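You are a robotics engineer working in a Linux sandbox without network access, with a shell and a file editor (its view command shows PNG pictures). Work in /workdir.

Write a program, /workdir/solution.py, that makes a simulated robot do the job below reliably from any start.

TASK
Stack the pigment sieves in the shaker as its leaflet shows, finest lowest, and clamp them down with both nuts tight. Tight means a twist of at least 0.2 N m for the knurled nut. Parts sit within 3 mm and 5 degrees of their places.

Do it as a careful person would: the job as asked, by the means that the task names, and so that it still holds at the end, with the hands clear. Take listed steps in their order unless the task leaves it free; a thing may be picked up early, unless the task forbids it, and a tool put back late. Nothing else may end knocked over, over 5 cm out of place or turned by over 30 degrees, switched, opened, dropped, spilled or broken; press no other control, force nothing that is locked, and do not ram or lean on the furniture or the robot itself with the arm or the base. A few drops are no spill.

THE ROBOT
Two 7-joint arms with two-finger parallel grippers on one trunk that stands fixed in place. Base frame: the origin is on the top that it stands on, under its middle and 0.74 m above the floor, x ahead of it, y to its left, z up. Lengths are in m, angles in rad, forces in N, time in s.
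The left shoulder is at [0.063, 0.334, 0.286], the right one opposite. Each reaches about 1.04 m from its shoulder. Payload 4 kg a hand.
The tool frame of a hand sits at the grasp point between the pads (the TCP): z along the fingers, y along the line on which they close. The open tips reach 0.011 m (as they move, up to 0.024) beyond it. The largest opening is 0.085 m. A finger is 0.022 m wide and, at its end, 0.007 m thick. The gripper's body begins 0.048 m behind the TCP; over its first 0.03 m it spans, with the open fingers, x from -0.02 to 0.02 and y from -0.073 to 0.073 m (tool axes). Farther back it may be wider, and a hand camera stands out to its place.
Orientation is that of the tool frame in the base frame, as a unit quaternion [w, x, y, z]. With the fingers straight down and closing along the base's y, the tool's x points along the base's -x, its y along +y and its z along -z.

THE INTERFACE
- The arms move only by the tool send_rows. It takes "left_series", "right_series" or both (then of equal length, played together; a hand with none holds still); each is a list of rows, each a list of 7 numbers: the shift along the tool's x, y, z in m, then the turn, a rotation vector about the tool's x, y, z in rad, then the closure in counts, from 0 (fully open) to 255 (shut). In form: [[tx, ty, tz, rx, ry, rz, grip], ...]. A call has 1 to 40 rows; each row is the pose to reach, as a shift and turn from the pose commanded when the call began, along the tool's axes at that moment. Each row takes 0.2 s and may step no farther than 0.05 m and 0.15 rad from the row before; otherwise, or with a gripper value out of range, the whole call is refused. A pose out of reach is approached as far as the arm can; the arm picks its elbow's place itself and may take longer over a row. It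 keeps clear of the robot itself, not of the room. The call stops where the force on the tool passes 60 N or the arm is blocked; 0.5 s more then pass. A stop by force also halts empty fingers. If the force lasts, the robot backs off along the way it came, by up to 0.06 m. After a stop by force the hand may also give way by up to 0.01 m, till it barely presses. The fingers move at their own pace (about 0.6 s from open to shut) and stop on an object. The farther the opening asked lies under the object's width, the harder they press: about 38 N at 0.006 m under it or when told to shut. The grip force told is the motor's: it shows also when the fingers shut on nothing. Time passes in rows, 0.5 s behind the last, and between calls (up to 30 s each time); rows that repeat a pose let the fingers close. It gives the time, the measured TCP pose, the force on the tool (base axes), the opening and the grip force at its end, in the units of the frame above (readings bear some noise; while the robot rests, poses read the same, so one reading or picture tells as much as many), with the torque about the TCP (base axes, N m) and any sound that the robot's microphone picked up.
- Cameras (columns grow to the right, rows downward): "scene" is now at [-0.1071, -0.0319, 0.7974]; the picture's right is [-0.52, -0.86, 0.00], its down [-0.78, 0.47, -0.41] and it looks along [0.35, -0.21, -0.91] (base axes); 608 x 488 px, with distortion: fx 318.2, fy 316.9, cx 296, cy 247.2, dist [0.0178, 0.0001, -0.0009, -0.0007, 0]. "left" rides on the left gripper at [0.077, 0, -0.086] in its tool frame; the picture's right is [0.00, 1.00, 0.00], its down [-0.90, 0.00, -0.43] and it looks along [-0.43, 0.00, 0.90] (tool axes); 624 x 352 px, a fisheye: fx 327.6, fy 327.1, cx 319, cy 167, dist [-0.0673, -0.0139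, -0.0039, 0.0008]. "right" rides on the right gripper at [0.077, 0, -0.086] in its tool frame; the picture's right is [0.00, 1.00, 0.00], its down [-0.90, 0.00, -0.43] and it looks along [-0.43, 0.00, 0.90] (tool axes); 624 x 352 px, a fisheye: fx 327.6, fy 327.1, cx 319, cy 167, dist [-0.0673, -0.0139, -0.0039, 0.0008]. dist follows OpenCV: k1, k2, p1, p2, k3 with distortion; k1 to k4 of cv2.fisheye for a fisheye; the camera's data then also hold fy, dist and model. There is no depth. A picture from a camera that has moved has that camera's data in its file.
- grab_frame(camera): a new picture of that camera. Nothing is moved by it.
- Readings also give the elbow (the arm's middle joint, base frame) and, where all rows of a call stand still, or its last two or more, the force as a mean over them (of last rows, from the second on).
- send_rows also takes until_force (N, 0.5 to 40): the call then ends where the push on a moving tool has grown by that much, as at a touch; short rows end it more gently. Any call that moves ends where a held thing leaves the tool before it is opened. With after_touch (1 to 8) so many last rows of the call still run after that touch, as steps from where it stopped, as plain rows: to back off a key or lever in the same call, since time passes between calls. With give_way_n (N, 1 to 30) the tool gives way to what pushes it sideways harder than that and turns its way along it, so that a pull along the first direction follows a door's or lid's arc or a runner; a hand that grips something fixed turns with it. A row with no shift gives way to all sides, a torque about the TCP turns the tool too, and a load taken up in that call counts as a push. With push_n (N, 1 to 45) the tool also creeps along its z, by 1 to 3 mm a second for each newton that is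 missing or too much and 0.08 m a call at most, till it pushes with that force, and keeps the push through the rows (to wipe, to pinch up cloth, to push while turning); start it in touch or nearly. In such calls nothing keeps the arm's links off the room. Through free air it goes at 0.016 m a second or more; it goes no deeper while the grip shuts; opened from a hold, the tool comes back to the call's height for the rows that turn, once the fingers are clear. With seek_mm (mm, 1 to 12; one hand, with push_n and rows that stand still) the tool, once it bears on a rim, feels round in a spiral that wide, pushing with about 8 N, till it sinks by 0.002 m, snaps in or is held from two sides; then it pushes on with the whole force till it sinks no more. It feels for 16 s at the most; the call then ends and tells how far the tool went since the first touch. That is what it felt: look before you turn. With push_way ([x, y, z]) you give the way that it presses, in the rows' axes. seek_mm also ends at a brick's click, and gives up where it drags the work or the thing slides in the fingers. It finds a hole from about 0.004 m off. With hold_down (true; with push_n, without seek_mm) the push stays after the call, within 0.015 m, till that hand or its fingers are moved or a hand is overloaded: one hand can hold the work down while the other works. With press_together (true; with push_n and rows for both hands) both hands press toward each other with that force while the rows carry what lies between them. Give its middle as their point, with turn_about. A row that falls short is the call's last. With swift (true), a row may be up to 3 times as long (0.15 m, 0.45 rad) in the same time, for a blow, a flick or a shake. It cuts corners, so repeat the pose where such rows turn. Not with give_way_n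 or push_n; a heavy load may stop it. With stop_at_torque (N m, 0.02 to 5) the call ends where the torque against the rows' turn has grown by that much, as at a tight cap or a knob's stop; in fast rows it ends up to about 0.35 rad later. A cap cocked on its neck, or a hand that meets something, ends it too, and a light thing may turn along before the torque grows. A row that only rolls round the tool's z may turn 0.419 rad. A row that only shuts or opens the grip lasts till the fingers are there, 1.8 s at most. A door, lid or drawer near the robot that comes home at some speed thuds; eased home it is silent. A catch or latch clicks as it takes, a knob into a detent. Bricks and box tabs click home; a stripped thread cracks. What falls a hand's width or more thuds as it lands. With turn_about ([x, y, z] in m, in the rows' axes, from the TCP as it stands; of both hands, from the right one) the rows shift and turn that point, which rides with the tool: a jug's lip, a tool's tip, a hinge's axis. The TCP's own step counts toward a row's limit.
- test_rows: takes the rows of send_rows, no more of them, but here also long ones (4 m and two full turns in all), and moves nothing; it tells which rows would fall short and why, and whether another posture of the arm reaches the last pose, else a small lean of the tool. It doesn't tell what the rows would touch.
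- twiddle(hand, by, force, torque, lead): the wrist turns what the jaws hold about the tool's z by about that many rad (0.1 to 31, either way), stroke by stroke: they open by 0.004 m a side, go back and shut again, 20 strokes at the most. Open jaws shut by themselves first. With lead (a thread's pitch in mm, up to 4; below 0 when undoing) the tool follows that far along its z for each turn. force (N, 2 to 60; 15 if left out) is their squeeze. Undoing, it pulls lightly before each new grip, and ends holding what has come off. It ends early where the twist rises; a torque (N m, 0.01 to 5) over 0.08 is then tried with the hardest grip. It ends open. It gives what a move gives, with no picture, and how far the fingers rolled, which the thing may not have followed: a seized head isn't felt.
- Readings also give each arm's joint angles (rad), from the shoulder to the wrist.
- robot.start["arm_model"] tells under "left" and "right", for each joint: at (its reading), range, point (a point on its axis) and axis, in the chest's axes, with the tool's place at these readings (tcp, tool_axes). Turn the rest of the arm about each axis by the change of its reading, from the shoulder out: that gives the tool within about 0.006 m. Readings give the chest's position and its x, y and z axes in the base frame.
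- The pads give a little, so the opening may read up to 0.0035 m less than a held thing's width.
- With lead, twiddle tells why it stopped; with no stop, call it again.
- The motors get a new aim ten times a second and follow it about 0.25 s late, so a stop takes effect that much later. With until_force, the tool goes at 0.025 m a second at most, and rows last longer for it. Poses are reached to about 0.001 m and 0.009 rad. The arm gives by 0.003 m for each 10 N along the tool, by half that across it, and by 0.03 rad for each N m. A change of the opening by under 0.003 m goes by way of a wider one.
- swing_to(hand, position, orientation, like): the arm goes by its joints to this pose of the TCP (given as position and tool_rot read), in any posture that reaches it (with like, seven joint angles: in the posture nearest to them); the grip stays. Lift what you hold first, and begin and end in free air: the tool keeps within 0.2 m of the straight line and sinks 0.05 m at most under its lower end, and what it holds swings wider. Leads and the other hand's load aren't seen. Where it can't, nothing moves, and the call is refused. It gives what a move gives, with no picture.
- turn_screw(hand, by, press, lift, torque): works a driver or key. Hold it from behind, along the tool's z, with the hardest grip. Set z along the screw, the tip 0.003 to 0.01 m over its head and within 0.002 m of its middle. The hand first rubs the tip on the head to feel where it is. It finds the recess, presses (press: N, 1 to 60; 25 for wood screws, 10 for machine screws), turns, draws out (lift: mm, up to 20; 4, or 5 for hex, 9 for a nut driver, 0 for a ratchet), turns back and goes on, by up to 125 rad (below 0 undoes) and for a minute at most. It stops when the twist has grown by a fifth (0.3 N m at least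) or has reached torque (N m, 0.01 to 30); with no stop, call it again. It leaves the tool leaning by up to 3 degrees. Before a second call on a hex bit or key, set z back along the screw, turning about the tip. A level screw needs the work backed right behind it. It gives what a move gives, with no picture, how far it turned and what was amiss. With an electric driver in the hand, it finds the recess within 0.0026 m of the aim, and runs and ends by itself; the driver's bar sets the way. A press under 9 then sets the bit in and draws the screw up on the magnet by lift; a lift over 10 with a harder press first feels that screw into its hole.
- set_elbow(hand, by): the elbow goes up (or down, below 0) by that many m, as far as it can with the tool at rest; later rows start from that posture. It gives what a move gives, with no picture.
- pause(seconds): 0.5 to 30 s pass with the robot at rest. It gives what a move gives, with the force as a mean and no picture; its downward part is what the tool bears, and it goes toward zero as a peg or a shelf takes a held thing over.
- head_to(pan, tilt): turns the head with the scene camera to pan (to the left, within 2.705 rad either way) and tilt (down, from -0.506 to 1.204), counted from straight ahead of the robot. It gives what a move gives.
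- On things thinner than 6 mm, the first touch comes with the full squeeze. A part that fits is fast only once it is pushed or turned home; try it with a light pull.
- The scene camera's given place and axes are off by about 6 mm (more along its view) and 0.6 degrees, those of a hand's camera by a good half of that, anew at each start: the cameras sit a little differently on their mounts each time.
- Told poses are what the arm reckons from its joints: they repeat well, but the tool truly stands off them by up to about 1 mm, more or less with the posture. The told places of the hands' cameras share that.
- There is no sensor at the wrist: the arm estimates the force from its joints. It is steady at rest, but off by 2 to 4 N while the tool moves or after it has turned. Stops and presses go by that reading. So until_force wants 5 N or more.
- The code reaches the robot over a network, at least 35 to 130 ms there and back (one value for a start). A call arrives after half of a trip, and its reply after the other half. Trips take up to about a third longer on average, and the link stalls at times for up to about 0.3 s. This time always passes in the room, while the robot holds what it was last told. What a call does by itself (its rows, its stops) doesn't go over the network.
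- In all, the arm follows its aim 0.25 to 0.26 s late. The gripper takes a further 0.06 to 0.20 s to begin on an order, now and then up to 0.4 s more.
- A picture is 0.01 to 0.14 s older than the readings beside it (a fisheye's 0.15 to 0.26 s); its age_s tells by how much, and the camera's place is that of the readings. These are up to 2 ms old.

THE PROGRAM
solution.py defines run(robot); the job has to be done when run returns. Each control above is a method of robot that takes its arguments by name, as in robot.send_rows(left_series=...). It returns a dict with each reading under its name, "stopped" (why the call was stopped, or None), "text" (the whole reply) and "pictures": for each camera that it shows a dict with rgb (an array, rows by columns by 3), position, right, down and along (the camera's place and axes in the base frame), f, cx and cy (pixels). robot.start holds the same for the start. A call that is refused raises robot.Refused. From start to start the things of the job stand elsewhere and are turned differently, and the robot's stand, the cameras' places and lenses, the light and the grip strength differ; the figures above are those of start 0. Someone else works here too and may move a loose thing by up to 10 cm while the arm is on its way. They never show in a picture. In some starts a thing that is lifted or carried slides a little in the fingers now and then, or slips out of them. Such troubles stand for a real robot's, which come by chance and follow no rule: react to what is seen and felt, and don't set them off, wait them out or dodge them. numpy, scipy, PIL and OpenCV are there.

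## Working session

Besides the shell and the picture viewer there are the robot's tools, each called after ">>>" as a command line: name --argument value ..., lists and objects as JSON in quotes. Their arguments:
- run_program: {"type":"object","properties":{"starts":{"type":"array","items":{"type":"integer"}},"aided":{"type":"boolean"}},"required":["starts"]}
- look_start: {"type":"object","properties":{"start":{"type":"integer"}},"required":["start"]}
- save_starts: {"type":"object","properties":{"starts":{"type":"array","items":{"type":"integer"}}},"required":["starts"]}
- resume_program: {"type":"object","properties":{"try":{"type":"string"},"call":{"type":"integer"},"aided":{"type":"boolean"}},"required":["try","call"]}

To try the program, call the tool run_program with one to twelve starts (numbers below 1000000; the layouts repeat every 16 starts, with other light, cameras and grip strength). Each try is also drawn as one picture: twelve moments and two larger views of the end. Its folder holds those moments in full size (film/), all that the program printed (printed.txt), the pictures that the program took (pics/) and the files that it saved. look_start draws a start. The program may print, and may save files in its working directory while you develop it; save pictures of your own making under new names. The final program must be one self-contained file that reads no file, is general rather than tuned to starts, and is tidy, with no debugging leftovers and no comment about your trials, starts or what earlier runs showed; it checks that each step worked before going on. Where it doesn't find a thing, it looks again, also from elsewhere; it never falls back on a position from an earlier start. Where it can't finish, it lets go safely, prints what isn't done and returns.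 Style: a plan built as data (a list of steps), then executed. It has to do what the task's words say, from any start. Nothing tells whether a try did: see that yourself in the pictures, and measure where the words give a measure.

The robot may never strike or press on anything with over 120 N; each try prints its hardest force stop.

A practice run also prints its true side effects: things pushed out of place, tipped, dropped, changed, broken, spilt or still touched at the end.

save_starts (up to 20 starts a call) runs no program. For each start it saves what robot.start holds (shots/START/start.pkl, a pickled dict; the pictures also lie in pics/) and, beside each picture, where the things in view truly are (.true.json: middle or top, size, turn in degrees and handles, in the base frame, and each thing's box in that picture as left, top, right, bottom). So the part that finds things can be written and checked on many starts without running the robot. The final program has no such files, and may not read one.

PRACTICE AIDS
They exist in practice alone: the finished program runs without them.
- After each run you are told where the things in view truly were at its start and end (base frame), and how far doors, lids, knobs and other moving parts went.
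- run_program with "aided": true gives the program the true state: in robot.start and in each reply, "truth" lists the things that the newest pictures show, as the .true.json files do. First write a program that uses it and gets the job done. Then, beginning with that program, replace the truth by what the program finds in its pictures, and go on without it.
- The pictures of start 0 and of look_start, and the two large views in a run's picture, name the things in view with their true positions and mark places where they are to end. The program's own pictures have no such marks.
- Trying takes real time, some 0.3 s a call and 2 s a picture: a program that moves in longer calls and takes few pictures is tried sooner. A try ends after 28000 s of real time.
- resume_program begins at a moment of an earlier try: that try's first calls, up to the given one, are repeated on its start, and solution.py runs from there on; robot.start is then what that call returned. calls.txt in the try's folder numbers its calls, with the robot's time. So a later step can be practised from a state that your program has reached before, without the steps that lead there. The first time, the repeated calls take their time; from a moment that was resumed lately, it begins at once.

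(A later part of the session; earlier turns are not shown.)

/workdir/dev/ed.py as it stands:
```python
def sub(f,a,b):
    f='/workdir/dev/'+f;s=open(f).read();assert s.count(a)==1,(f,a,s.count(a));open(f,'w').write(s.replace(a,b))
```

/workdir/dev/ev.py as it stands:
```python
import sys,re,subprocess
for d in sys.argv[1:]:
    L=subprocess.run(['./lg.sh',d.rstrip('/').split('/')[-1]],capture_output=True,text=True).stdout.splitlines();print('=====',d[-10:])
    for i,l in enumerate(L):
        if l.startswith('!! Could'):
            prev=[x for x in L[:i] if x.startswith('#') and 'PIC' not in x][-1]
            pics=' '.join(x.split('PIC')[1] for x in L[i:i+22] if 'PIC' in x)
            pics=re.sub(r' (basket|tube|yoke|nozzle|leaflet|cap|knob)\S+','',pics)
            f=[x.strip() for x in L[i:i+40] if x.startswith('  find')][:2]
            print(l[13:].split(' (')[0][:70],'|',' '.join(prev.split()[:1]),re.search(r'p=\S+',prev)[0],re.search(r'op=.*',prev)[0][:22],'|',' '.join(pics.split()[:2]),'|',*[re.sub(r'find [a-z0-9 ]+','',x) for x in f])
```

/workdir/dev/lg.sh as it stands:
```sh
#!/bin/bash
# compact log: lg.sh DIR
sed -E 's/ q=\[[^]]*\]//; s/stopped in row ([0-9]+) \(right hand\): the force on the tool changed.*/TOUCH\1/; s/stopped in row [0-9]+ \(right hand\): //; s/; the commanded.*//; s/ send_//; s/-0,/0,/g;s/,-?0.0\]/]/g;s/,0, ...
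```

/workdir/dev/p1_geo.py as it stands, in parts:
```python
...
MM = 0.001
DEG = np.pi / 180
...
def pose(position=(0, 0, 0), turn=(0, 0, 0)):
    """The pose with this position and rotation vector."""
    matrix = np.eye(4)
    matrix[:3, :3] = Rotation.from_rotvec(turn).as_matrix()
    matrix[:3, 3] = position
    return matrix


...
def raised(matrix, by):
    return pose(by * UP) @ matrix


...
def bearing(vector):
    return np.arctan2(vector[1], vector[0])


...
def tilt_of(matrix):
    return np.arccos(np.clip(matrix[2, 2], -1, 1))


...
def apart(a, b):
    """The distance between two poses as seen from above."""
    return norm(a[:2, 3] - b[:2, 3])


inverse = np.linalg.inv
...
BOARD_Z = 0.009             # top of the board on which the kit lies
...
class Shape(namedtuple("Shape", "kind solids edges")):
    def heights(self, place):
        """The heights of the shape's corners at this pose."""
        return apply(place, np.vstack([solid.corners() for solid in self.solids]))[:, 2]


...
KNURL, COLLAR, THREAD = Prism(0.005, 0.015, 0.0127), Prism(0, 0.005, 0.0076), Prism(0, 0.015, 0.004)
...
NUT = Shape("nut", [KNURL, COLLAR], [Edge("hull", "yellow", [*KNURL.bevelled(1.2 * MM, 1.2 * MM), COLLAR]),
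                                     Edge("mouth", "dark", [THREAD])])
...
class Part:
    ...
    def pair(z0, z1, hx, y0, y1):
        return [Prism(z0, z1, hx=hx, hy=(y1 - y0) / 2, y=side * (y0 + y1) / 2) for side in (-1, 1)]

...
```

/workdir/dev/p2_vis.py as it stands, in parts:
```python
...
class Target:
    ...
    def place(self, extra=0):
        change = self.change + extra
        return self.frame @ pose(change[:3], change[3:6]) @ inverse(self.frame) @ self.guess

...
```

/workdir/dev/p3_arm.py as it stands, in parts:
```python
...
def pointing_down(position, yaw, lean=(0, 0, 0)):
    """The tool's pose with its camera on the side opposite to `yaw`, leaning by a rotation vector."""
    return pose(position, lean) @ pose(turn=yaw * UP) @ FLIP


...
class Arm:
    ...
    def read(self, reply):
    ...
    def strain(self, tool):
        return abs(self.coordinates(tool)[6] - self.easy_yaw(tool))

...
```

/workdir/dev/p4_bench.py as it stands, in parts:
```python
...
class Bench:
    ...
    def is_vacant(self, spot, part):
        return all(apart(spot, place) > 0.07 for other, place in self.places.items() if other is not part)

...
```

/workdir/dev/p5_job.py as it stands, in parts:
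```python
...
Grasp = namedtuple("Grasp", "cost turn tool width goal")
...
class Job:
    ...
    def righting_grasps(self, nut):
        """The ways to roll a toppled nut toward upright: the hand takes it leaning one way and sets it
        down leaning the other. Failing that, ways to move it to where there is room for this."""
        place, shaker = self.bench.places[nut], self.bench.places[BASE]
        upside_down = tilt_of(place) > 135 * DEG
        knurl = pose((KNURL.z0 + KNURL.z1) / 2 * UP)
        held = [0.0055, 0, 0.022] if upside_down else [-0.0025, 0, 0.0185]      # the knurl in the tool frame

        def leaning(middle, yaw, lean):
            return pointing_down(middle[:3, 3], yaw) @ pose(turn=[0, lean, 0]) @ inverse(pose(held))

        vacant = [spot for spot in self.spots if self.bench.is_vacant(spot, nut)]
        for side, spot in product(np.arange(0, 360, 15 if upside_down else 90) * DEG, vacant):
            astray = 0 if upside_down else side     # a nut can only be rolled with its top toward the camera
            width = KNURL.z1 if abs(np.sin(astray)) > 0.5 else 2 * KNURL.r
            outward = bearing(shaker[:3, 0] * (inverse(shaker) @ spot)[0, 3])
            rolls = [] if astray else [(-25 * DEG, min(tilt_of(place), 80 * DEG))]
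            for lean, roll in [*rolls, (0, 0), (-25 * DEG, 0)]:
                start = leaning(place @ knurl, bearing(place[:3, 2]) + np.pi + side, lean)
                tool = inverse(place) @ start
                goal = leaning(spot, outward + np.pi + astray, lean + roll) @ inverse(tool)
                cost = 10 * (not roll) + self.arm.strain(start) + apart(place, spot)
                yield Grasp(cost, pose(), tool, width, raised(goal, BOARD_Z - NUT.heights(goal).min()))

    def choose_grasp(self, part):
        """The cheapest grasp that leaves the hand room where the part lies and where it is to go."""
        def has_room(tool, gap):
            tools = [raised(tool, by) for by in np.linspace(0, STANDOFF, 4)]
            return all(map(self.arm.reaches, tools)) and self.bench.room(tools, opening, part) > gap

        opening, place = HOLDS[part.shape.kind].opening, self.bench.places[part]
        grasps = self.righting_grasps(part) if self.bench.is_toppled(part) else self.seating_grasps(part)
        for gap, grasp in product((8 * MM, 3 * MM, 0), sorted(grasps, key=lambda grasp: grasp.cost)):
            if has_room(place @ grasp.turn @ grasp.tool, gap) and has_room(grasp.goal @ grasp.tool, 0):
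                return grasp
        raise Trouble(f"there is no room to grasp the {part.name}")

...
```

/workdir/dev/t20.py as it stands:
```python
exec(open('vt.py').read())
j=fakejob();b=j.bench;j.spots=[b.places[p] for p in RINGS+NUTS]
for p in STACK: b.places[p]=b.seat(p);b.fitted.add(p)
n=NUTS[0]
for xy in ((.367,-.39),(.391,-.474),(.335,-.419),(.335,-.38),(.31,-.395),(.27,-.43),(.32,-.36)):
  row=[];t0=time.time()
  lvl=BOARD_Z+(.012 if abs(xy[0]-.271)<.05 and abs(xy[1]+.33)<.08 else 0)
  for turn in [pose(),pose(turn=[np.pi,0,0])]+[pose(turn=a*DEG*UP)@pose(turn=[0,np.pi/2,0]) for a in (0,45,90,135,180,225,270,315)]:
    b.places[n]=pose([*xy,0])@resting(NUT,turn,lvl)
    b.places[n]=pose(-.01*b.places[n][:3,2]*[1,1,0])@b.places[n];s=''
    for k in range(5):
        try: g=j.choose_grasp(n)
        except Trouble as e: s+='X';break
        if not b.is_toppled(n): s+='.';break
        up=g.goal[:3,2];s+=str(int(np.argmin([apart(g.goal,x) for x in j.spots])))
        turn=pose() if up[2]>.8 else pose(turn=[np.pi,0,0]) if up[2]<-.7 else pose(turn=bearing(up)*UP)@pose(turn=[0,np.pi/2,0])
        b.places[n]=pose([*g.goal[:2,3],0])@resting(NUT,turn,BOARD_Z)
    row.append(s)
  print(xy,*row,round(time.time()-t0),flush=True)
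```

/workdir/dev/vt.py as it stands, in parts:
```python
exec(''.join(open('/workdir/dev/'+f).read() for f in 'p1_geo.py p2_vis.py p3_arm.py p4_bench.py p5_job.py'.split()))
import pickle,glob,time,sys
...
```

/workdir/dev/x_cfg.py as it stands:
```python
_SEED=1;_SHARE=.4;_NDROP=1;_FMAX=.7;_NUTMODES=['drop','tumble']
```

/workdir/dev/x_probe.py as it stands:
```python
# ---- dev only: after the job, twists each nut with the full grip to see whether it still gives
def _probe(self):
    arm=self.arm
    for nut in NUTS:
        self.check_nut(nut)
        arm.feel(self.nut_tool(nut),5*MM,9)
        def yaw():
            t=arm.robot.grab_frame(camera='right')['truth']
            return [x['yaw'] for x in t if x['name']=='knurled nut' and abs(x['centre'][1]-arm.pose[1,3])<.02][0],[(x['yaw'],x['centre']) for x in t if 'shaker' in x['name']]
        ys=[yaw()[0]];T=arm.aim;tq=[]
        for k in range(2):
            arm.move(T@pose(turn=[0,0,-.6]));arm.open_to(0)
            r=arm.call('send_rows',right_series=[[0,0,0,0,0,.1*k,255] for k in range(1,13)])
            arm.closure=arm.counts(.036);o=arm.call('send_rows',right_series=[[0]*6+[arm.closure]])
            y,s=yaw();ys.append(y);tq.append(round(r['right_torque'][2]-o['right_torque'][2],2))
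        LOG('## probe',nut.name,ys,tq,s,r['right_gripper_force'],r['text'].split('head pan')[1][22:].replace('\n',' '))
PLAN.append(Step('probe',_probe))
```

```bash
cd /workdir/dev && python3 ev.py ../runs/011_* ../runs/015_* ../runs/016_* 2>&1 | grep -v "injected\|fell short\|come tight" | cut -c1-220
```

```text
===== 11_start19
===== 11_start25
===== 11_start27
===== 11_start39
===== 11_start42
===== 11_start43
===== 11_start49
===== 11_start58
===== 015_start1
fit the catch pan: the fingers met something.  | #27 p=[242.4,-85.2,66.0] op=30.8  TOUCH6 | pan[186,-108,26]y89t0 | [186.9,-108.3,9.0]y0.0t0.0 [1.0]
===== 15_start19
fit the 250 um sieve: the fingers missed the 250 um sieve.  | #74 p=[296.2,-198.3,46.1] op=30.0   | sieve[238,-115,26]y80t0 | [239.0,-114.3,6.9]y-0.6t2.1 [0.89, 0.9, 0.91, 0.92]
===== 015_start2
===== 15_start25
fit the catch pan: it slipped out of the fingers.  | #33 p=[309.2,-178.7,104.2] op=0.0  the held thing | pan[217,-100,26]y90t0 | [217.3,-99.5,9.0]y0.2t0.0 [0.36, 0.39, 1.0]
fit the 500 um sieve: it slipped out of the fingers.  | #117 p=[275.9,-467.0,104.4] op=0.0   | sieve[240,-476,26]y104t0 | [239.3,-476.7,9.0]y-0.0t0.0 [0.71, 0.73, 0.75, 0.79]
fit the 1000 um sieve: the 1000 um sieve does not sit in its place. | #178 p=[284.8,-283.0,224.6] op=85.3   | sieve[268,-329,116]y99t0 sieve[268,-329,170]y90t0 |
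fit the 1000 um sieve: the 1000 um sieve does not sit in its place. | #210 p=[286.1,-287.1,224.6] op=85.3   | sieve[269,-333,177]y90t0 sieve[271,-331,171]y90t0 |
===== 15_start27
===== 015_start3
fit the 125 um sieve: it slipped out of the fingers.  | #52 p=[355.7,-562.8,104.5] op=0.0   | sieve[337,-569,26]y111t0 | [337.8,-569.0,9.0]y-1.4t0.0 [0.85, 0.98]
fit the cover: it slipped out of the fingers.  | #159 p=[381.7,-486.7,103.6] op=0.0  the held thing | cover[381,-573,26]y90t0 | [382.0,-573.2,9.0]y-0.0t0.0 [1.0]
set the second nut on its post: it slipped out of the fingers.  | #245 p=[382.7,-269.9,112.2] op=0.0  the held thing | nut[367,-293,17]y52t180 | [367.9,-292.1,24.0]y0.2t180.0 [0.65, 0.76, 0.86, 1.0]
set the second nut on its post: the arm was stopped on its way. | #257 p=[376.6,-280.3,230.7] op=44.9  the arm was b |  |
set the second nut on its post: the arm was stopped on its way.  | #260 p=[379.6,-282.1,234.6] op=44.9  the arm was b |  |
set the second nut on its post: the arm was stopped on its way.  | #263 p=[382.2,-284.0,239.9] op=44.9  the arm was b |  |
set the second nut on its post: the arm was stopped on its way.  | #266 p=[384.0,-284.5,242.2] op=44.9  the arm was b |  |
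===== 15_start39
fit the 250 um sieve: the fingers missed the 250 um sieve.  | #74 p=[296.0,-197.1,45.9] op=29.9   | sieve[200,-146,26]y75t0 | [199.8,-146.0,9.0]y-0.7t0.0 [0.9]
===== 15_start42
fit the cover: the fingers missed the cover.  | #137 p=[200.4,-575.2,44.6] op=42.1   | cover[282,-561,26]y93t0 | [281.3,-560.9,9.0]y-0.1t0.0 [1.0]
===== 15_start43
fit the 250 um sieve: the fingers missed the 250 um sieve.  | #74 p=[295.5,-198.4,46.2] op=30.0   | sieve[207,-118,26]y75t0 | [206.7,-118.4,9.0]y-2.1t0.0 [0.93]
fit the cover: it slipped out of the fingers.  | #162 p=[381.0,-456.9,102.4] op=0.0  the held thing | cover[380,-562,26]y90t0 | [379.7,-560.7,9.0]y0.0t0.0 [0.94]
===== 15_start49
fit the catch pan: it slipped out of the fingers.  | #30 p=[242.4,-84.7,105.1] op=0.0   |  | [206.2,-84.9,9.0]y-0.0t0.0 [1.0]
===== 015_start5
===== 015_start6
fit the 1000 um sieve: it slipped out of the fingers.  | #116 p=[369.4,-102.6,104.8] op=0.0   | sieve[342,-94,26]y68t0 | [342.4,-94.0,9.0]y0.4t0.0 [0.9]
fit the clamp bar: the clamp bar does not sit in its place. | #197 p=[288.9,-286.3,224.7] op=85.3   | sieve[271,-330,116]y89t0 cover[272,-330,169]y93t0 | [270.9,-330.1,161.4]y89.7t0.0 [0.67, 0.72, 0.82, 0.87]
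===== 16_start10
fit the 1000 um sieve: it slipped out of the fingers.  | #139 p=[369.0,-103.0,104.4] op=0.0   | sieve[335,-90,26]y69t0 | [335.1,-90.5,9.0]y1.0t0.0 [0.9]
===== 16_start11
===== 16_start12
===== 16_start13
===== 16_start14
screw on the first nut: it slipped out of the fingers.  | #182 p=[361.4,-391.0,118.4] op=0.0  the held thing | nut[372,-428,21]y72t90 | [365.6,-427.5,21.7]y77.5t90.0 [0.75, 0.78, 0.8, 0.83] [391.0,-475.2,9.0]y0.0t0.0 [0.
===== 016_start7
===== 016_start8
screw on the second nut: it slipped out of the fingers.  | #400 p=[390.0,-186.6,71.7] op=0.0   | nut[390,-180,17]y-22t0 | [390.0,-179.9,9.0]y-0.1t0.0 [0.7, 0.71, 0.78, 1.0]
===== 016_start9
```

```bash
cd /workdir/dev && python3 - <<'EOF'
s=open('p5_job.py').read()
a=s.index('        held = [0.0055');b=s.index('    def choose_grasp')
s=s[:a]+'''        # The knurl in the tool frame: held for rolling, and held by the very tips.
        deep = [0.0055, 0, 0.022] if upside_down else [-0.0025, 0, 0.0185]
        shallow = [-0.001, 0, 0.0235]

        def leaning(middle, yaw, lean, held):
            return pointing_down(middle[:3, 3], yaw) @ pose(turn=[0, lean, 0]) @ inverse(pose(held))

        vacant = [spot for spot in self.spots if self.bench.is_vacant(spot, nut)]
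        for side, spot in product(np.arange(0, 360, 15 if upside_down else 90) * DEG, vacant):
            astray = 0 if upside_down else side     # a nut can only be rolled with its top toward the camera
            width = KNURL.z1 if abs(np.sin(astray)) > 0.5 else 2 * KNURL.r
            outward = bearing(shaker[:3, 0] * (inverse(shaker) @ spot)[0, 3])
            rolls = [] if astray else [(deep, -25 * DEG, min(tilt_of(place), 80 * DEG))]
            for held, lean, roll in [*rolls, *product((deep, shallow), (0, -25 * DEG), [0])]:
                start = leaning(place @ knurl, bearing(place[:3, 2]) + np.pi + side, lean, held)
                tool = inverse(place) @ start
                goal = leaning(spot, outward + np.pi + astray, lean + roll, held) @ inverse(tool)
                cost = 10 * (not roll) + 10 * (held is shallow) + self.arm.strain(start) + apart(place, spot)
                yield Grasp(cost, pose(), tool, width, raised(goal, BOARD_Z - NUT.heights(goal).min()))

'''+s[b:]
open('/tmp/p5_try.py','w').write(s)
EOF
cat p1_geo.py p2_vis.py p3_arm.py p4_bench.py /tmp/p5_try.py > ../solution.py; head -8 vt.py; timeout 560 python3 t20.py
```

```text
exec(''.join(open('/workdir/dev/'+f).read() for f in 'p1_geo.py p2_vis.py p3_arm.py p4_bench.py p5_job.py'.split()))
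import pickle,glob,time,sys
from mont import mont
np.set_printoptions(precision=2,suppress=True,linewidth=200)
def loadv(f,cam):
    d=pickle.load(open(f,'rb'));H=np.eye(4);H[:3,:3]=d['R'];H[:3,3]=d['p']
    v=View(d['pic'],H,min(.085,d.get('opening',.085)),cam);v.truth=d.get('truth');v.name=f.split('/')[-1][:-4];v.opening=d.get('opening',.085);return v
def runcam(R):
(0.367, -0.39) . 55. 5. 5. 15. 55. 55. 55. 5. 5. 2
(0.391, -0.474) . 55. 5. 5. 5. 55. 55. 5. 5. 5. 1
(0.335, -0.419) . 55. 5. 15. 15. 55. 55. 55. 55. 5. 6
(0.335, -0.38) . X 5. X 15. X 55. X 55. X 46
(0.31, -0.395) . 55. 5. 15. 15. 55. 55. 55. 35. 5. 23
(0.27, -0.43) . 55. 15. X 55. X 35. X 5. X 11
(0.32, -0.36) . 55. 5. 25. 25. 55. 55. 55. 55. 5. 30
```

```bash
cd /workdir/dev && cp p5_job.py /tmp/p5_keep.py && cp /tmp/p5_try.py p5_job.py && timeout 560 python3 t20.py
```

```text
(0.367, -0.39) . 55. 5. 5. 15. 55. 55. 55. 5. 5. 2
(0.391, -0.474) . 55. 5. 5. 5. 55. 55. 5. 5. 5. 1
(0.335, -0.419) . 55. 55. 15. 15. 55. 55. 55. 55. 5. 6
(0.335, -0.38) . 555. 55. X 15. X 55. X 55. X 52
(0.31, -0.395) . 55. 35. 15. 15. 55. 55. 55. 35. 35. 28
(0.27, -0.43) . 355. 15. 15. 55. 55. 35. 35. 5. 35. 14
(0.32, -0.36) . 55. 35. 25. 25. 55. 55. 55. 55. 5. 43
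```

```bash
cd /workdir/dev && python3 - <<'EOF'
from ed import sub
sub('p5_job.py','10 * (held is shallow)','100 * (held is shallow)')
sub('p5_job.py','''        """The cheapest grasp that leaves the hand room where the part lies and where it is to go."""
''','''        """The cheapest grasp that leaves the hand room where the part lies and where it is to go.
        Each mm of room is worth a cost of 10."""
''')
sub('p5_job.py','''        for gap, grasp in product((8 * MM, 3 * MM, 0), sorted(grasps, key=lambda grasp: grasp.cost)):
            if has_room(place @ grasp.turn @ grasp.tool, gap) and''','''        for grasp, gap in sorted(product(grasps, (8, 3, 0)), key=lambda pair: pair[0].cost - 10 * pair[1]):
            if has_room(place @ grasp.turn @ grasp.tool, gap * MM) and''')
EOF
timeout 560 python3 t20.py; echo "_SEED=2;_SHARE=.9;_NDROP=2;_FMAX=.9;_NUTMODES=['drop','tumble']" > x_cfg.py; ./mk.sh wrap.py x_cfg.py x_drop.py x_probe.py
```

```text
(0.367, -0.39) . 55. 5. 5. 15. 55. 55. 55. 5. 5. 2
(0.391, -0.474) . 55. 5. 5. 5. 55. 55. 5. 5. 5. 1
(0.335, -0.419) . 55. 5. 15. 15. 55. 55. 55. 55. 5. 6
(0.335, -0.38) . 555. 5. X 15. X 55. X 55. X 63
(0.31, -0.395) . 55. 5. 15. 15. 55. 55. 55. 35. 5. 23
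(0.27, -0.43) . 55. 15. 15. 55. 55. 35. 35. 5. 35. 14
(0.32, -0.36) . 55. 5. 25. 25. 55. 55. 55. 55. 5. 33
 1347  7670 66277 ../solution.py
```

>>> run_program --starts '[17,22,23,24,26,28,29,30,31,32]' --aided true

```text
start 17: the program ran to its end; ended at 1362 s after 520 calls; force stops 0; side effects: none; picture: runs/025_start17/film.png
truly, at the start (base frame, m): catch pan middle [0.206, -0.085, 0.026], turned 90.0 degrees; test sieve middle [0.321, -0.575, 0.026], turned 112.0 degrees; test sieve middle [0.261, -0.19, 0.026], turned 77.0 degrees; test sieve middle [0.241, -0.475, 0.026], turned 103.0 degrees; test sieve middle [0.336, -0.09, 0.026], turned 68.0 degrees; sieve cover middle [0.201, -0.575, 0.026], turned 90.0 degrees; clamp bar middle [0.416, -0.33, 0.023], turned 90.0 degrees; knurled nut middle [0.391, -0.474, 0.017], turned -90.0 degrees; knurled nut middle [0.391, -0.186, 0.017], turned -90.0 degrees; painting t-shirt middle [0.312, -0.774, 0.038], its own corners (two of the hem, then the upper outer ends) [[0.32, -0.854, 0.006], [0.309, -0.782, 0.005], [0.41, -0.725, 0.005], [0.236, -0.829, 0.005]], the middle of its top edge [0.336, -0.686, 0.012], 20% lying open; basket middle [0.321, -0.778, 0.035], turned 0.0 degrees; sieve board middle [0.301, -0.33, 0.01], turned 90.0 degrees; sieve shaker base middle [0.271, -0.33, 0.094], turned 90.0 degrees; empty paint tube middle [0.211, 0.098, 0.045], turned 90.0 degrees; brass nozzle middle [0.211, 0.158, 0.029], turned 90.0 degrees
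truly, at the end (base frame, m): catch pan middle [0.271, -0.331, 0.037], turned 90.0 degrees; test sieve middle [0.271, -0.331, 0.063], turned 90.0 degrees; test sieve middle [0.271, -0.331, 0.089], turned 89.0 degrees; test sieve middle [0.271, -0.331, 0.115], turned 89.0 degrees; test sieve middle [0.271, -0.331, 0.141], turned 89.0 degrees; sieve cover middle [0.272, -0.332, 0.168], turned 89.0 degrees; clamp bar middle [0.272, -0.331, 0.165], turned 89.0 degrees; knurled nut middle [0.27, -0.39, 0.176], turned 93.0 degrees; knurled nut middle [0.272, -0.27, 0.177], turned 7.0 degrees; sieve shaker base middle [0.271, -0.33, 0.094], turned 89.0 degrees; sieve board middle [0.301, -0.33, 0.01], turned 90.0 degrees; brass nozzle middle [0.211, 0.158, 0.029], turned 90.0 degrees; brass screw cap middle [0.206, 0.44, 0.008], turned -90.0 degrees; palm knob middle [0.211, 0.51, 0.012], turned -90.0 degrees
Could not fit the cover: injected drop.
Could not fit the clamp bar: injected drop.
Could not screw on the first nut: injected drop.
Could not screw on the first nut: the first nut does not sit right in the fingers.
Could not screw on the second nut: injected drop.
The sieves are stacked and clamped.

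start 22: the program ran to its end; ended at 665 s after 322 calls; force stops 0; side effects: none; picture: runs/025_start22/film.png
truly, at the start (base frame, m): catch pan middle [0.206, -0.085, 0.026], turned 90.0 degrees; test sieve middle [0.321, -0.575, 0.026], turned 112.0 degrees; test sieve middle [0.261, -0.19, 0.026], turned 77.0 degrees; test sieve middle [0.241, -0.475, 0.026], turned 103.0 degrees; test sieve middle [0.336, -0.09, 0.026], turned 68.0 degrees; sieve cover middle [0.201, -0.575, 0.026], turned 90.0 degrees; clamp bar middle [0.416, -0.33, 0.023], turned 90.0 degrees; knurled nut middle [0.391, -0.474, 0.017], turned -90.0 degrees; knurled nut middle [0.391, -0.186, 0.017], turned -90.0 degrees; painting t-shirt middle [0.312, -0.774, 0.038], its own corners (two of the hem, then the upper outer ends) [[0.32, -0.854, 0.006], [0.309, -0.782, 0.005], [0.41, -0.725, 0.005], [0.236, -0.829, 0.005]], the middle of its top edge [0.336, -0.686, 0.012], 20% lying open; basket middle [0.321, -0.778, 0.035], turned 0.0 degrees; sieve shaker base middle [0.271, -0.33, 0.094], turned 90.0 degrees; sieve board middle [0.301, -0.33, 0.01], turned 90.0 degrees; empty paint tube middle [0.211, 0.098, 0.045], turned 90.0 degrees; brass nozzle middle [0.211, 0.158, 0.029], turned 90.0 degrees
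truly, at the end (base frame, m): catch pan middle [0.27, -0.33, 0.038], turned 90.0 degrees; test sieve middle [0.269, -0.33, 0.064], turned 92.0 degrees; test sieve middle [0.269, -0.33, 0.09], turned 92.0 degrees; test sieve middle [0.336, -0.332, 0.047], turned 88.0 degrees; test sieve middle [0.336, -0.09, 0.026], turned 68.0 degrees; sieve cover middle [0.201, -0.575, 0.026], turned 90.0 degrees; clamp bar middle [0.416, -0.33, 0.023], turned 90.0 degrees; knurled nut middle [0.391, -0.474, 0.017], turned -90.0 degrees; knurled nut middle [0.391, -0.186, 0.017], turned -90.0 degrees; sieve shaker base middle [0.271, -0.33, 0.094], turned 90.0 degrees; sieve board middle [0.301, -0.33, 0.01], turned 90.0 degrees; brass nozzle middle [0.211, 0.158, 0.029], turned 90.0 degrees; brass screw cap middle [0.206, 0.44, 0.008], turned -90.0 degrees; palm knob middle [0.211, 0.51, 0.012], turned -90.0 degrees; empty paint tube middle [0.211, 0.098, 0.045], turned 90.0 degrees
Could not fit the 125 um sieve: the fingers met something.
Could not fit the 500 um sieve: injected drop.
Could not fit the 500 um sieve: the 500 um sieve is not to be seen.
Could not fit the 500 um sieve: the 500 um sieve is not to be seen.
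Could not fit the 500 um sieve: the 500 um sieve is not to be seen.
Could not fit the 500 um sieve: the 500 um sieve is not to be seen.
Could not fit the 500 um sieve: the 500 um sieve is not to be seen.
Not done: fit the 500 um sieve; fit the 1000 um sieve; fit the cover; fit the clamp bar; screw on the first nut; screw on the second nut; bring the first nut to bear; tighten the first nut; bring the second nut to bear; tighten the second nut; feel that the first nut is still tight; look the clamp over; probe.

start 23: the program ran to its end; ended at 921 s after 412 calls; force stops 0; side effects: sv nut1 on the floor; picture: runs/025_start23/film.png
truly, at the start (base frame, m): catch pan middle [0.206, -0.085, 0.026], turned 90.0 degrees; test sieve middle [0.321, -0.575, 0.026], turned 112.0 degrees; test sieve middle [0.261, -0.19, 0.026], turned 77.0 degrees; test sieve middle [0.241, -0.475, 0.026], turned 103.0 degrees; test sieve middle [0.336, -0.09, 0.026], turned 68.0 degrees; sieve cover middle [0.201, -0.575, 0.026], turned 90.0 degrees; clamp bar middle [0.416, -0.33, 0.023], turned 90.0 degrees; knurled nut middle [0.391, -0.474, 0.017], turned -90.0 degrees; knurled nut middle [0.391, -0.186, 0.017], turned -90.0 degrees; sieve shaker base middle [0.271, -0.33, 0.094], turned 90.0 degrees; sieve board middle [0.301, -0.33, 0.01], turned 90.0 degrees; empty paint tube middle [0.211, 0.098, 0.045], turned 90.0 degrees; painting t-shirt middle [0.312, -0.774, 0.038], its own corners (two of the hem, then the upper outer ends) [[0.32, -0.854, 0.006], [0.308, -0.782, 0.005], [0.41, -0.725, 0.005], [0.236, -0.829, 0.005]], the middle of its top edge [0.336, -0.687, 0.012], 20% lying open; basket middle [0.321, -0.778, 0.035], turned 0.0 degrees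; brass nozzle middle [0.211, 0.158, 0.029], turned 90.0 degrees
truly, at the end (base frame, m): catch pan middle [0.26, -0.403, 0.038], turned 86.0 degrees; test sieve middle [0.261, -0.403, 0.064], turned 32.0 degrees; test sieve middle [0.26, -0.403, 0.09], turned 93.0 degrees; test sieve middle [0.26, -0.404, 0.116], turned 92.0 degrees; test sieve middle [0.261, -0.404, 0.142], turned 93.0 degrees; sieve cover middle [0.26, -0.403, 0.169], turned 93.0 degrees; clamp bar middle [0.261, -0.402, 0.166], turned 87.0 degrees; knurled nut middle [0.256, -0.461, 0.179], turned -64.0 degrees; knurled nut middle [0.843, -0.412, -0.732], turned 164.0 degrees; sieve shaker base middle [0.261, -0.402, 0.094], turned 86.0 degrees; sieve board middle [0.301, -0.33, 0.01], turned 90.0 degrees; brass nozzle middle [0.211, 0.158, 0.029], turned 90.0 degrees; brass screw cap middle [0.206, 0.44, 0.008], turned -90.0 degrees; palm knob middle [0.211, 0.51, 0.012], turned -90.0 degrees
Could not fit the 125 um sieve: the fingers met something.
Could not fit the 125 um sieve: injected drop.
Could not fit the cover: injected drop.
Could not screw on the first nut: injected drop.
Could not screw on the second nut: injected drop.
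Could not screw on the second nut: it slipped out of the fingers.
Could not screw on the second nut: it slipped out of the fingers.
Could not screw on the second nut: it slipped out of the fingers.
Could not screw on the second nut: it slipped out of the fingers.
Could not screw on the second nut: there is no room to grasp the second nut.
Not done: screw on the second nut; bring the first nut to bear; tighten the first nut; bring the second nut to bear; tighten the second nut; feel that the first nut is still tight; look the clamp over; probe.

start 24: the program ran to its end; ended at 1813 s after 631 calls; force stops 0; side effects: none; picture: runs/025_start24/film.png
truly, at the start (base frame, m): catch pan middle [0.206, -0.085, 0.026], turned 90.0 degrees; test sieve middle [0.321, -0.575, 0.026], turned 112.0 degrees; test sieve middle [0.261, -0.19, 0.026], turned 77.0 degrees; test sieve middle [0.241, -0.475, 0.026], turned 103.0 degrees; test sieve middle [0.336, -0.09, 0.026], turned 68.0 degrees; sieve cover middle [0.201, -0.575, 0.026], turned 90.0 degrees; clamp bar middle [0.416, -0.33, 0.023], turned 90.0 degrees; knurled nut middle [0.391, -0.474, 0.017], turned -90.0 degrees; knurled nut middle [0.391, -0.186, 0.017], turned -90.0 degrees; sieve shaker base middle [0.271, -0.33, 0.094], turned 90.0 degrees; sieve board middle [0.301, -0.33, 0.01], turned 90.0 degrees; empty paint tube middle [0.211, 0.098, 0.045], turned 90.0 degrees; brass nozzle middle [0.211, 0.158, 0.029], turned 90.0 degrees
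truly, at the end (base frame, m): catch pan middle [0.271, -0.331, 0.037], turned 93.0 degrees; test sieve middle [0.271, -0.331, 0.063], turned 89.0 degrees; test sieve middle [0.271, -0.331, 0.089], turned 89.0 degrees; test sieve middle [0.271, -0.332, 0.115], turned 89.0 degrees; test sieve middle [0.271, -0.332, 0.141], turned 166.0 degrees; sieve cover middle [0.271, -0.332, 0.168], turned 88.0 degrees; clamp bar middle [0.271, -0.331, 0.165], turned 89.0 degrees; knurled nut middle [0.269, -0.39, 0.176], turned 106.0 degrees; knurled nut middle [0.271, -0.27, 0.177], turned -39.0 degrees; sieve shaker base middle [0.27, -0.33, 0.094], turned 89.0 degrees; sieve board middle [0.301, -0.33, 0.01], turned 90.0 degrees; brass nozzle middle [0.211, 0.158, 0.029], turned 90.0 degrees; brass screw cap middle [0.206, 0.44, 0.008], turned -90.0 degrees; palm knob middle [0.211, 0.51, 0.012], turned -90.0 degrees
Could not fit the catch pan: injected drop.
Could not fit the 1000 um sieve: injected drop.
Could not screw on the first nut: injected drop.
Could not screw on the second nut: injected drop.
Could not screw on the second nut: it slipped out of the fingers.
Could not screw on the second nut: the second nut does not stay put.
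The sieves are stacked and clamped.

start 26: the program ran to its end; ended at 1420 s after 509 calls; force stops 0; side effects: none; picture: runs/025_start26/film.png
truly, at the start (base frame, m): catch pan middle [0.206, -0.085, 0.026], turned 90.0 degrees; test sieve middle [0.321, -0.575, 0.026], turned 112.0 degrees; test sieve middle [0.261, -0.19, 0.026], turned 77.0 degrees; test sieve middle [0.241, -0.475, 0.026], turned 103.0 degrees; test sieve middle [0.336, -0.09, 0.026], turned 68.0 degrees; sieve cover middle [0.201, -0.575, 0.026], turned 90.0 degrees; clamp bar middle [0.416, -0.33, 0.023], turned 90.0 degrees; knurled nut middle [0.391, -0.474, 0.017], turned -90.0 degrees; knurled nut middle [0.391, -0.186, 0.017], turned -90.0 degrees; painting t-shirt middle [0.312, -0.774, 0.038], its own corners (two of the hem, then the upper outer ends) [[0.32, -0.854, 0.006], [0.309, -0.782, 0.005], [0.41, -0.725, 0.005], [0.236, -0.829, 0.005]], the middle of its top edge [0.336, -0.686, 0.012], 20% lying open; basket middle [0.321, -0.778, 0.035], turned 0.0 degrees; sieve shaker base middle [0.271, -0.33, 0.094], turned 90.0 degrees; sieve board middle [0.301, -0.33, 0.01], turned 90.0 degrees; empty paint tube middle [0.211, 0.098, 0.045], turned 90.0 degrees
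truly, at the end (base frame, m): catch pan middle [0.272, -0.33, 0.037], turned 90.0 degrees; test sieve middle [0.272, -0.331, 0.063], turned 92.0 degrees; test sieve middle [0.272, -0.331, 0.089], turned 91.0 degrees; test sieve middle [0.272, -0.33, 0.115], turned 89.0 degrees; test sieve middle [0.271, -0.33, 0.141], turned 88.0 degrees; sieve cover middle [0.271, -0.331, 0.168], turned 90.0 degrees; clamp bar middle [0.272, -0.331, 0.165], turned 90.0 degrees; knurled nut middle [0.271, -0.39, 0.176], turned 94.0 degrees; knurled nut middle [0.272, -0.27, 0.177], turned -39.0 degrees; sieve shaker base middle [0.271, -0.33, 0.094], turned 90.0 degrees; sieve board middle [0.301, -0.33, 0.01], turned 90.0 degrees; brass nozzle middle [0.211, 0.158, 0.029], turned 90.0 degrees; brass screw cap middle [0.206, 0.44, 0.008], turned -90.0 degrees; palm knob middle [0.211, 0.51, 0.012], turned -90.0 degrees
Could not fit the 250 um sieve: injected drop.
Could not fit the clamp bar: injected drop.
Could not screw on the first nut: injected drop.
Could not screw on the second nut: injected drop.
The sieves are stacked and clamped.

start 28: the program ran to its end; ended at 1934 s after 775 calls; force stops 0; side effects: none; picture: runs/025_start28/film.png
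truly, at the start (base frame, m): catch pan middle [0.206, -0.085, 0.026], turned 90.0 degrees; test sieve middle [0.321, -0.575, 0.026], turned 112.0 degrees; test sieve middle [0.261, -0.19, 0.026], turned 77.0 degrees; test sieve middle [0.241, -0.475, 0.026], turned 103.0 degrees; test sieve middle [0.336, -0.09, 0.026], turned 68.0 degrees; sieve cover middle [0.201, -0.575, 0.026], turned 90.0 degrees; clamp bar middle [0.416, -0.33, 0.023], turned 90.0 degrees; knurled nut middle [0.391, -0.474, 0.017], turned -90.0 degrees; knurled nut middle [0.391, -0.186, 0.017], turned -90.0 degrees; sieve shaker base middle [0.271, -0.33, 0.094], turned 90.0 degrees; painting t-shirt middle [0.312, -0.774, 0.038], its own corners (two of the hem, then the upper outer ends) [[0.32, -0.854, 0.006], [0.309, -0.782, 0.005], [0.41, -0.725, 0.005], [0.236, -0.829, 0.005]], the middle of its top edge [0.336, -0.686, 0.012], 20% lying open; sieve board middle [0.301, -0.33, 0.01], turned 90.0 degrees; basket middle [0.321, -0.778, 0.035], turned 0.0 degrees; empty paint tube middle [0.211, 0.098, 0.045], turned 90.0 degrees; brass nozzle middle [0.211, 0.158, 0.029], turned 90.0 degrees
truly, at the end (base frame, m): catch pan middle [0.268, -0.332, 0.037], turned 87.0 degrees; test sieve middle [0.268, -0.332, 0.063], turned 13.0 degrees; test sieve middle [0.268, -0.332, 0.089], turned 87.0 degrees; test sieve middle [0.268, -0.332, 0.115], turned 87.0 degrees; test sieve middle [0.268, -0.332, 0.141], turned 87.0 degrees; sieve cover middle [0.268, -0.332, 0.168], turned 89.0 degrees; clamp bar middle [0.268, -0.333, 0.165], turned 87.0 degrees; knurled nut middle [0.264, -0.392, 0.176], turned -159.0 degrees; knurled nut middle [0.271, -0.272, 0.177], turned -54.0 degrees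; sieve shaker base middle [0.268, -0.332, 0.094], turned 87.0 degrees; sieve board middle [0.301, -0.33, 0.01], turned 90.0 degrees; brass nozzle middle [0.211, 0.158, 0.029], turned 90.0 degrees; brass screw cap middle [0.206, 0.44, 0.008], turned -90.0 degrees; palm knob middle [0.211, 0.51, 0.012], turned -90.0 degrees
Could not fit the catch pan: it slipped out of the fingers.
Could not fit the 125 um sieve: it slipped out of the fingers.
Could not fit the 125 um sieve: injected drop.
Could not fit the cover: the fingers missed the cover.
Could not fit the clamp bar: injected drop.
Could not screw on the first nut: injected drop.
Could not screw on the first nut: the first nut does not go into its place.
Could not screw on the first nut: the first nut does not go into its place.
Could not screw on the first nut: it slipped out of the fingers.
Could not screw on the second nut: injected drop.
The sieves are stacked and clamped.

start 29: the program ran to its end; ended at 430 s after 234 calls; force stops 0; side effects: none; picture: runs/025_start29/film.png
truly, at the start (base frame, m): catch pan middle [0.206, -0.085, 0.026], turned 90.0 degrees; test sieve middle [0.321, -0.575, 0.026], turned 112.0 degrees; test sieve middle [0.261, -0.19, 0.026], turned 77.0 degrees; test sieve middle [0.241, -0.475, 0.026], turned 103.0 degrees; test sieve middle [0.336, -0.09, 0.026], turned 68.0 degrees; sieve cover middle [0.201, -0.575, 0.026], turned 90.0 degrees; clamp bar middle [0.416, -0.33, 0.023], turned 90.0 degrees; knurled nut middle [0.391, -0.474, 0.017], turned -90.0 degrees; knurled nut middle [0.391, -0.186, 0.017], turned -90.0 degrees; sieve shaker base middle [0.271, -0.33, 0.094], turned 90.0 degrees; sieve board middle [0.301, -0.33, 0.01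], turned 90.0 degrees; painting t-shirt middle [0.312, -0.774, 0.038], its own corners (two of the hem, then the upper outer ends) [[0.32, -0.854, 0.006], [0.309, -0.782, 0.005], [0.41, -0.725, 0.005], [0.236, -0.829, 0.005]], the middle of its top edge [0.336, -0.686, 0.012], 20% lying open; basket middle [0.321, -0.778, 0.035], turned 0.0 degrees; empty paint tube middle [0.211, 0.098, 0.045], turned 90.0 degrees
truly, at the end (base frame, m): catch pan middle [0.27, -0.33, 0.038], turned 90.0 degrees; test sieve middle [0.27, -0.33, 0.064], turned 90.0 degrees; test sieve middle [0.271, -0.33, 0.09], turned 90.0 degrees; test sieve middle [0.271, -0.33, 0.116], turned 19.0 degrees; test sieve middle [0.271, -0.33, 0.142], turned 90.0 degrees; sieve cover middle [0.271, -0.33, 0.169], turned 91.0 degrees; clamp bar middle [0.34, -0.33, 0.013], turned 89.0 degrees; knurled nut middle [0.391, -0.474, 0.017], turned -90.0 degrees; knurled nut middle [0.391, -0.186, 0.017], turned -90.0 degrees; sieve board middle [0.301, -0.33, 0.01], turned 90.0 degrees; sieve shaker base middle [0.271, -0.33, 0.094], turned 90.0 degrees; brass nozzle middle [0.211, 0.158, 0.029], turned 90.0 degrees; brass screw cap middle [0.206, 0.44, 0.008], turned -90.0 degrees; palm knob middle [0.211, 0.51, 0.012], turned -90.0 degrees; empty paint tube middle [0.211, 0.098, 0.045], turned 90.0 degrees
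Could not fit the 500 um sieve: the fingers missed the 500 um sieve.
Could not fit the 500 um sieve: injected drop.
Could not fit the clamp bar: injected drop.
Could not fit the clamp bar: there is no room to grasp the clamp bar.
Could not fit the clamp bar: there is no room to grasp the clamp bar.
Could not fit the clamp bar: there is no room to grasp the clamp bar.
Could not fit the clamp bar: there is no room to grasp the clamp bar.
Could not fit the clamp bar: there is no room to grasp the clamp bar.
Not done: fit the clamp bar; screw on the first nut; screw on the second nut; bring the first nut to bear; tighten the first nut; bring the second nut to bear; tighten the second nut; feel that the first nut is still tight; look the clamp over; probe.

start 30: the program ran to its end; ended at 620 s after 354 calls; force stops 0; side effects: sv pan was dropped, not set down; sv bar was dropped, not set down; sv yellow was dropped, not set down; picture: runs/025_start30/film.png
truly, at the start (base frame, m): catch pan middle [0.206, -0.085, 0.026], turned 90.0 degrees; test sieve middle [0.321, -0.575, 0.026], turned 112.0 degrees; test sieve middle [0.261, -0.19, 0.026], turned 77.0 degrees; test sieve middle [0.241, -0.475, 0.026], turned 103.0 degrees; test sieve middle [0.336, -0.09, 0.026], turned 68.0 degrees; sieve cover middle [0.201, -0.575, 0.026], turned 90.0 degrees; clamp bar middle [0.416, -0.33, 0.023], turned 90.0 degrees; knurled nut middle [0.391, -0.474, 0.017], turned -90.0 degrees; knurled nut middle [0.391, -0.186, 0.017], turned -90.0 degrees; sieve shaker base middle [0.271, -0.33, 0.094], turned 90.0 degrees; sieve board middle [0.301, -0.33, 0.01], turned 90.0 degrees; painting t-shirt middle [0.312, -0.774, 0.038], its own corners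 (two of the hem, then the upper outer ends) [[0.32, -0.854, 0.006], [0.309, -0.782, 0.005], [0.41, -0.725, 0.005], [0.236, -0.829, 0.005]], the middle of its top edge [0.336, -0.686, 0.012], 20% lying open; basket middle [0.321, -0.778, 0.035], turned 0.0 degrees; empty paint tube middle [0.211, 0.098, 0.045], turned 90.0 degrees
truly, at the end (base frame, m): catch pan middle [0.271, -0.33, 0.038], turned 137.0 degrees; test sieve middle [0.271, -0.33, 0.064], turned 90.0 degrees; test sieve middle [0.271, -0.33, 0.09], turned 59.0 degrees; test sieve middle [0.271, -0.33, 0.116], turned 162.0 degrees; test sieve middle [0.271, -0.33, 0.142], turned 90.0 degrees; sieve cover middle [0.271, -0.33, 0.169], turned 93.0 degrees; clamp bar middle [0.434, -0.329, 0.02], turned 49.0 degrees; knurled nut middle [0.391, -0.474, 0.017], turned -90.0 degrees; knurled nut middle [0.391, -0.186, 0.017], turned -90.0 degrees; sieve shaker base middle [0.271, -0.33, 0.094], turned 90.0 degrees; sieve board middle [0.301, -0.33, 0.01], turned 90.0 degrees; brass nozzle middle [0.211, 0.158, 0.029], turned 90.0 degrees; brass screw cap middle [0.206, 0.44, 0.008], turned -90.0 degrees; palm knob middle [0.211, 0.51, 0.012], turned -90.0 degrees
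Could not fit the catch pan: it slipped out of the fingers.
Could not fit the catch pan: injected drop.
Could not fit the catch pan: the fingers met something.
Could not fit the catch pan: the fingers met something.
Could not fit the catch pan: it slipped out of the fingers.
Could not fit the 500 um sieve: injected drop.
Could not fit the clamp bar: it slipped out of the fingers.
Could not fit the clamp bar: the fingers met something.
Could not fit the clamp bar: the fingers met something.
Could not fit the clamp bar: the fingers met something.
Could not fit the clamp bar: the fingers met something.
Could not fit the clamp bar: the fingers met something.
Not done: fit the clamp bar; screw on the first nut; screw on the second nut; bring the first nut to bear; tighten the first nut; bring the second nut to bear; tighten the second nut; feel that the first nut is still tight; look the clamp over; probe.

start 31: the program ran to its end; ended at 1448 s after 557 calls; force stops 0; side effects: none; picture: runs/025_start31/film.png
truly, at the start (base frame, m): catch pan middle [0.206, -0.085, 0.026], turned 90.0 degrees; test sieve middle [0.321, -0.575, 0.026], turned 112.0 degrees; test sieve middle [0.261, -0.19, 0.026], turned 77.0 degrees; test sieve middle [0.241, -0.475, 0.026], turned 103.0 degrees; test sieve middle [0.336, -0.09, 0.026], turned 68.0 degrees; sieve cover middle [0.201, -0.575, 0.026], turned 90.0 degrees; clamp bar middle [0.416, -0.33, 0.023], turned 90.0 degrees; knurled nut middle [0.391, -0.474, 0.017], turned -90.0 degrees; knurled nut middle [0.391, -0.186, 0.017], turned -90.0 degrees; sieve shaker base middle [0.271, -0.33, 0.094], turned 90.0 degrees; sieve board middle [0.301, -0.33, 0.01], turned 90.0 degrees; painting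 t-shirt middle [0.312, -0.774, 0.038], its own corners (two of the hem, then the upper outer ends) [[0.32, -0.854, 0.006], [0.308, -0.782, 0.005], [0.41, -0.725, 0.005], [0.236, -0.829, 0.005]], the middle of its top edge [0.336, -0.687, 0.012], 20% lying open; basket middle [0.321, -0.778, 0.035], turned 0.0 degrees; empty paint tube middle [0.211, 0.098, 0.045], turned 90.0 degrees; brass nozzle middle [0.211, 0.158, 0.029], turned 90.0 degrees
truly, at the end (base frame, m): catch pan middle [0.272, -0.329, 0.037], turned 90.0 degrees; test sieve middle [0.272, -0.329, 0.063], turned 90.0 degrees; test sieve middle [0.272, -0.33, 0.089], turned 147.0 degrees; test sieve middle [0.272, -0.33, 0.115], turned 89.0 degrees; test sieve middle [0.272, -0.33, 0.141], turned 90.0 degrees; sieve cover middle [0.273, -0.33, 0.168], turned 90.0 degrees; clamp bar middle [0.272, -0.33, 0.165], turned 90.0 degrees; knurled nut middle [0.272, -0.389, 0.176], turned -140.0 degrees; knurled nut middle [0.272, -0.269, 0.177], turned -50.0 degrees; sieve shaker base middle [0.272, -0.329, 0.094], turned 90.0 degrees; sieve board middle [0.301, -0.33, 0.01], turned 90.0 degrees; brass nozzle middle [0.211, 0.158, 0.029], turned 90.0 degrees; brass screw cap middle [0.206, 0.44, 0.008], turned -90.0 degrees; palm knob middle [0.211, 0.51, 0.012], turned -90.0 degrees; empty paint tube middle [0.211, 0.098, 0.045], turned 90.0 degrees
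Could not fit the 250 um sieve: injected drop.
Could not fit the cover: injected drop.
Could not screw on the first nut: injected drop.
Could not recover: the arm fell short of its pose.
Could not screw on the first nut: it slipped out of the fingers.
Could not screw on the second nut: injected drop.
The sieves are stacked and clamped.

start 32: the program ran to its end; ended at 171 s after 71 calls; force stops 0; side effects: none; picture: runs/025_start32/film.png
truly, at the start (base frame, m): catch pan middle [0.206, -0.085, 0.026], turned 90.0 degrees; test sieve middle [0.321, -0.575, 0.026], turned 112.0 degrees; test sieve middle [0.261, -0.19, 0.026], turned 77.0 degrees; test sieve middle [0.241, -0.475, 0.026], turned 103.0 degrees; test sieve middle [0.336, -0.09, 0.026], turned 68.0 degrees; sieve cover middle [0.201, -0.575, 0.026], turned 90.0 degrees; clamp bar middle [0.416, -0.33, 0.023], turned 90.0 degrees; knurled nut middle [0.391, -0.474, 0.017], turned -90.0 degrees; knurled nut middle [0.391, -0.186, 0.017], turned -90.0 degrees; sieve shaker base middle [0.271, -0.33, 0.094], turned 90.0 degrees; sieve board middle [0.301, -0.33, 0.01], turned 90.0 degrees; painting t-shirt middle [0.312, -0.774, 0.038], its own corners (two of the hem, then the upper outer ends) [[0.32, -0.854, 0.006], [0.308, -0.782, 0.005], [0.41, -0.725, 0.005], [0.236, -0.829, 0.005]], the middle of its top edge [0.336, -0.687, 0.012], 20% lying open; basket middle [0.321, -0.778, 0.035], turned 0.0 degrees; empty paint tube middle [0.211, 0.098, 0.045], turned 90.0 degrees; brass nozzle middle [0.211, 0.158, 0.029], turned 90.0 degrees
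truly, at the end (base frame, m): catch pan middle [0.272, -0.33, 0.042], turned 44.0 degrees; test sieve middle [0.321, -0.575, 0.026], turned 112.0 degrees; test sieve middle [0.261, -0.19, 0.026], turned 77.0 degrees; test sieve middle [0.241, -0.475, 0.026], turned 103.0 degrees; test sieve middle [0.336, -0.09, 0.026], turned 68.0 degrees; sieve cover middle [0.201, -0.575, 0.026], turned 90.0 degrees; clamp bar middle [0.416, -0.33, 0.023], turned 90.0 degrees; knurled nut middle [0.391, -0.474, 0.017], turned -90.0 degrees; knurled nut middle [0.391, -0.186, 0.017], turned -90.0 degrees; sieve shaker base middle [0.271, -0.33, 0.094], turned 90.0 degrees; sieve board middle [0.301, -0.33, 0.01], turned 90.0 degrees; brass nozzle middle [0.211, 0.158, 0.029], turned 90.0 degrees; brass screw cap middle [0.206, 0.44, 0.008], turned -90.0 degrees; palm knob middle [0.211, 0.51, 0.012], turned -90.0 degrees
Could not fit the catch pan: injected drop.
Could not fit the catch pan: it slipped out of the fingers.
Could not fit the catch pan: there is no room to grasp the catch pan.
Could not fit the catch pan: there is no room to grasp the catch pan.
Could not fit the catch pan: there is no room to grasp the catch pan.
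Could not fit the catch pan: there is no room to grasp the catch pan.
Not done: fit the catch pan; fit the 125 um sieve; fit the 250 um sieve; fit the 500 um sieve; fit the 1000 um sieve; fit the cover; fit the clamp bar; screw on the first nut; screw on the second nut; bring the first nut to bear; tighten the first nut; bring the second nut to bear; tighten the second nut; feel that the first nut is still tight; look the clamp over; probe.
```

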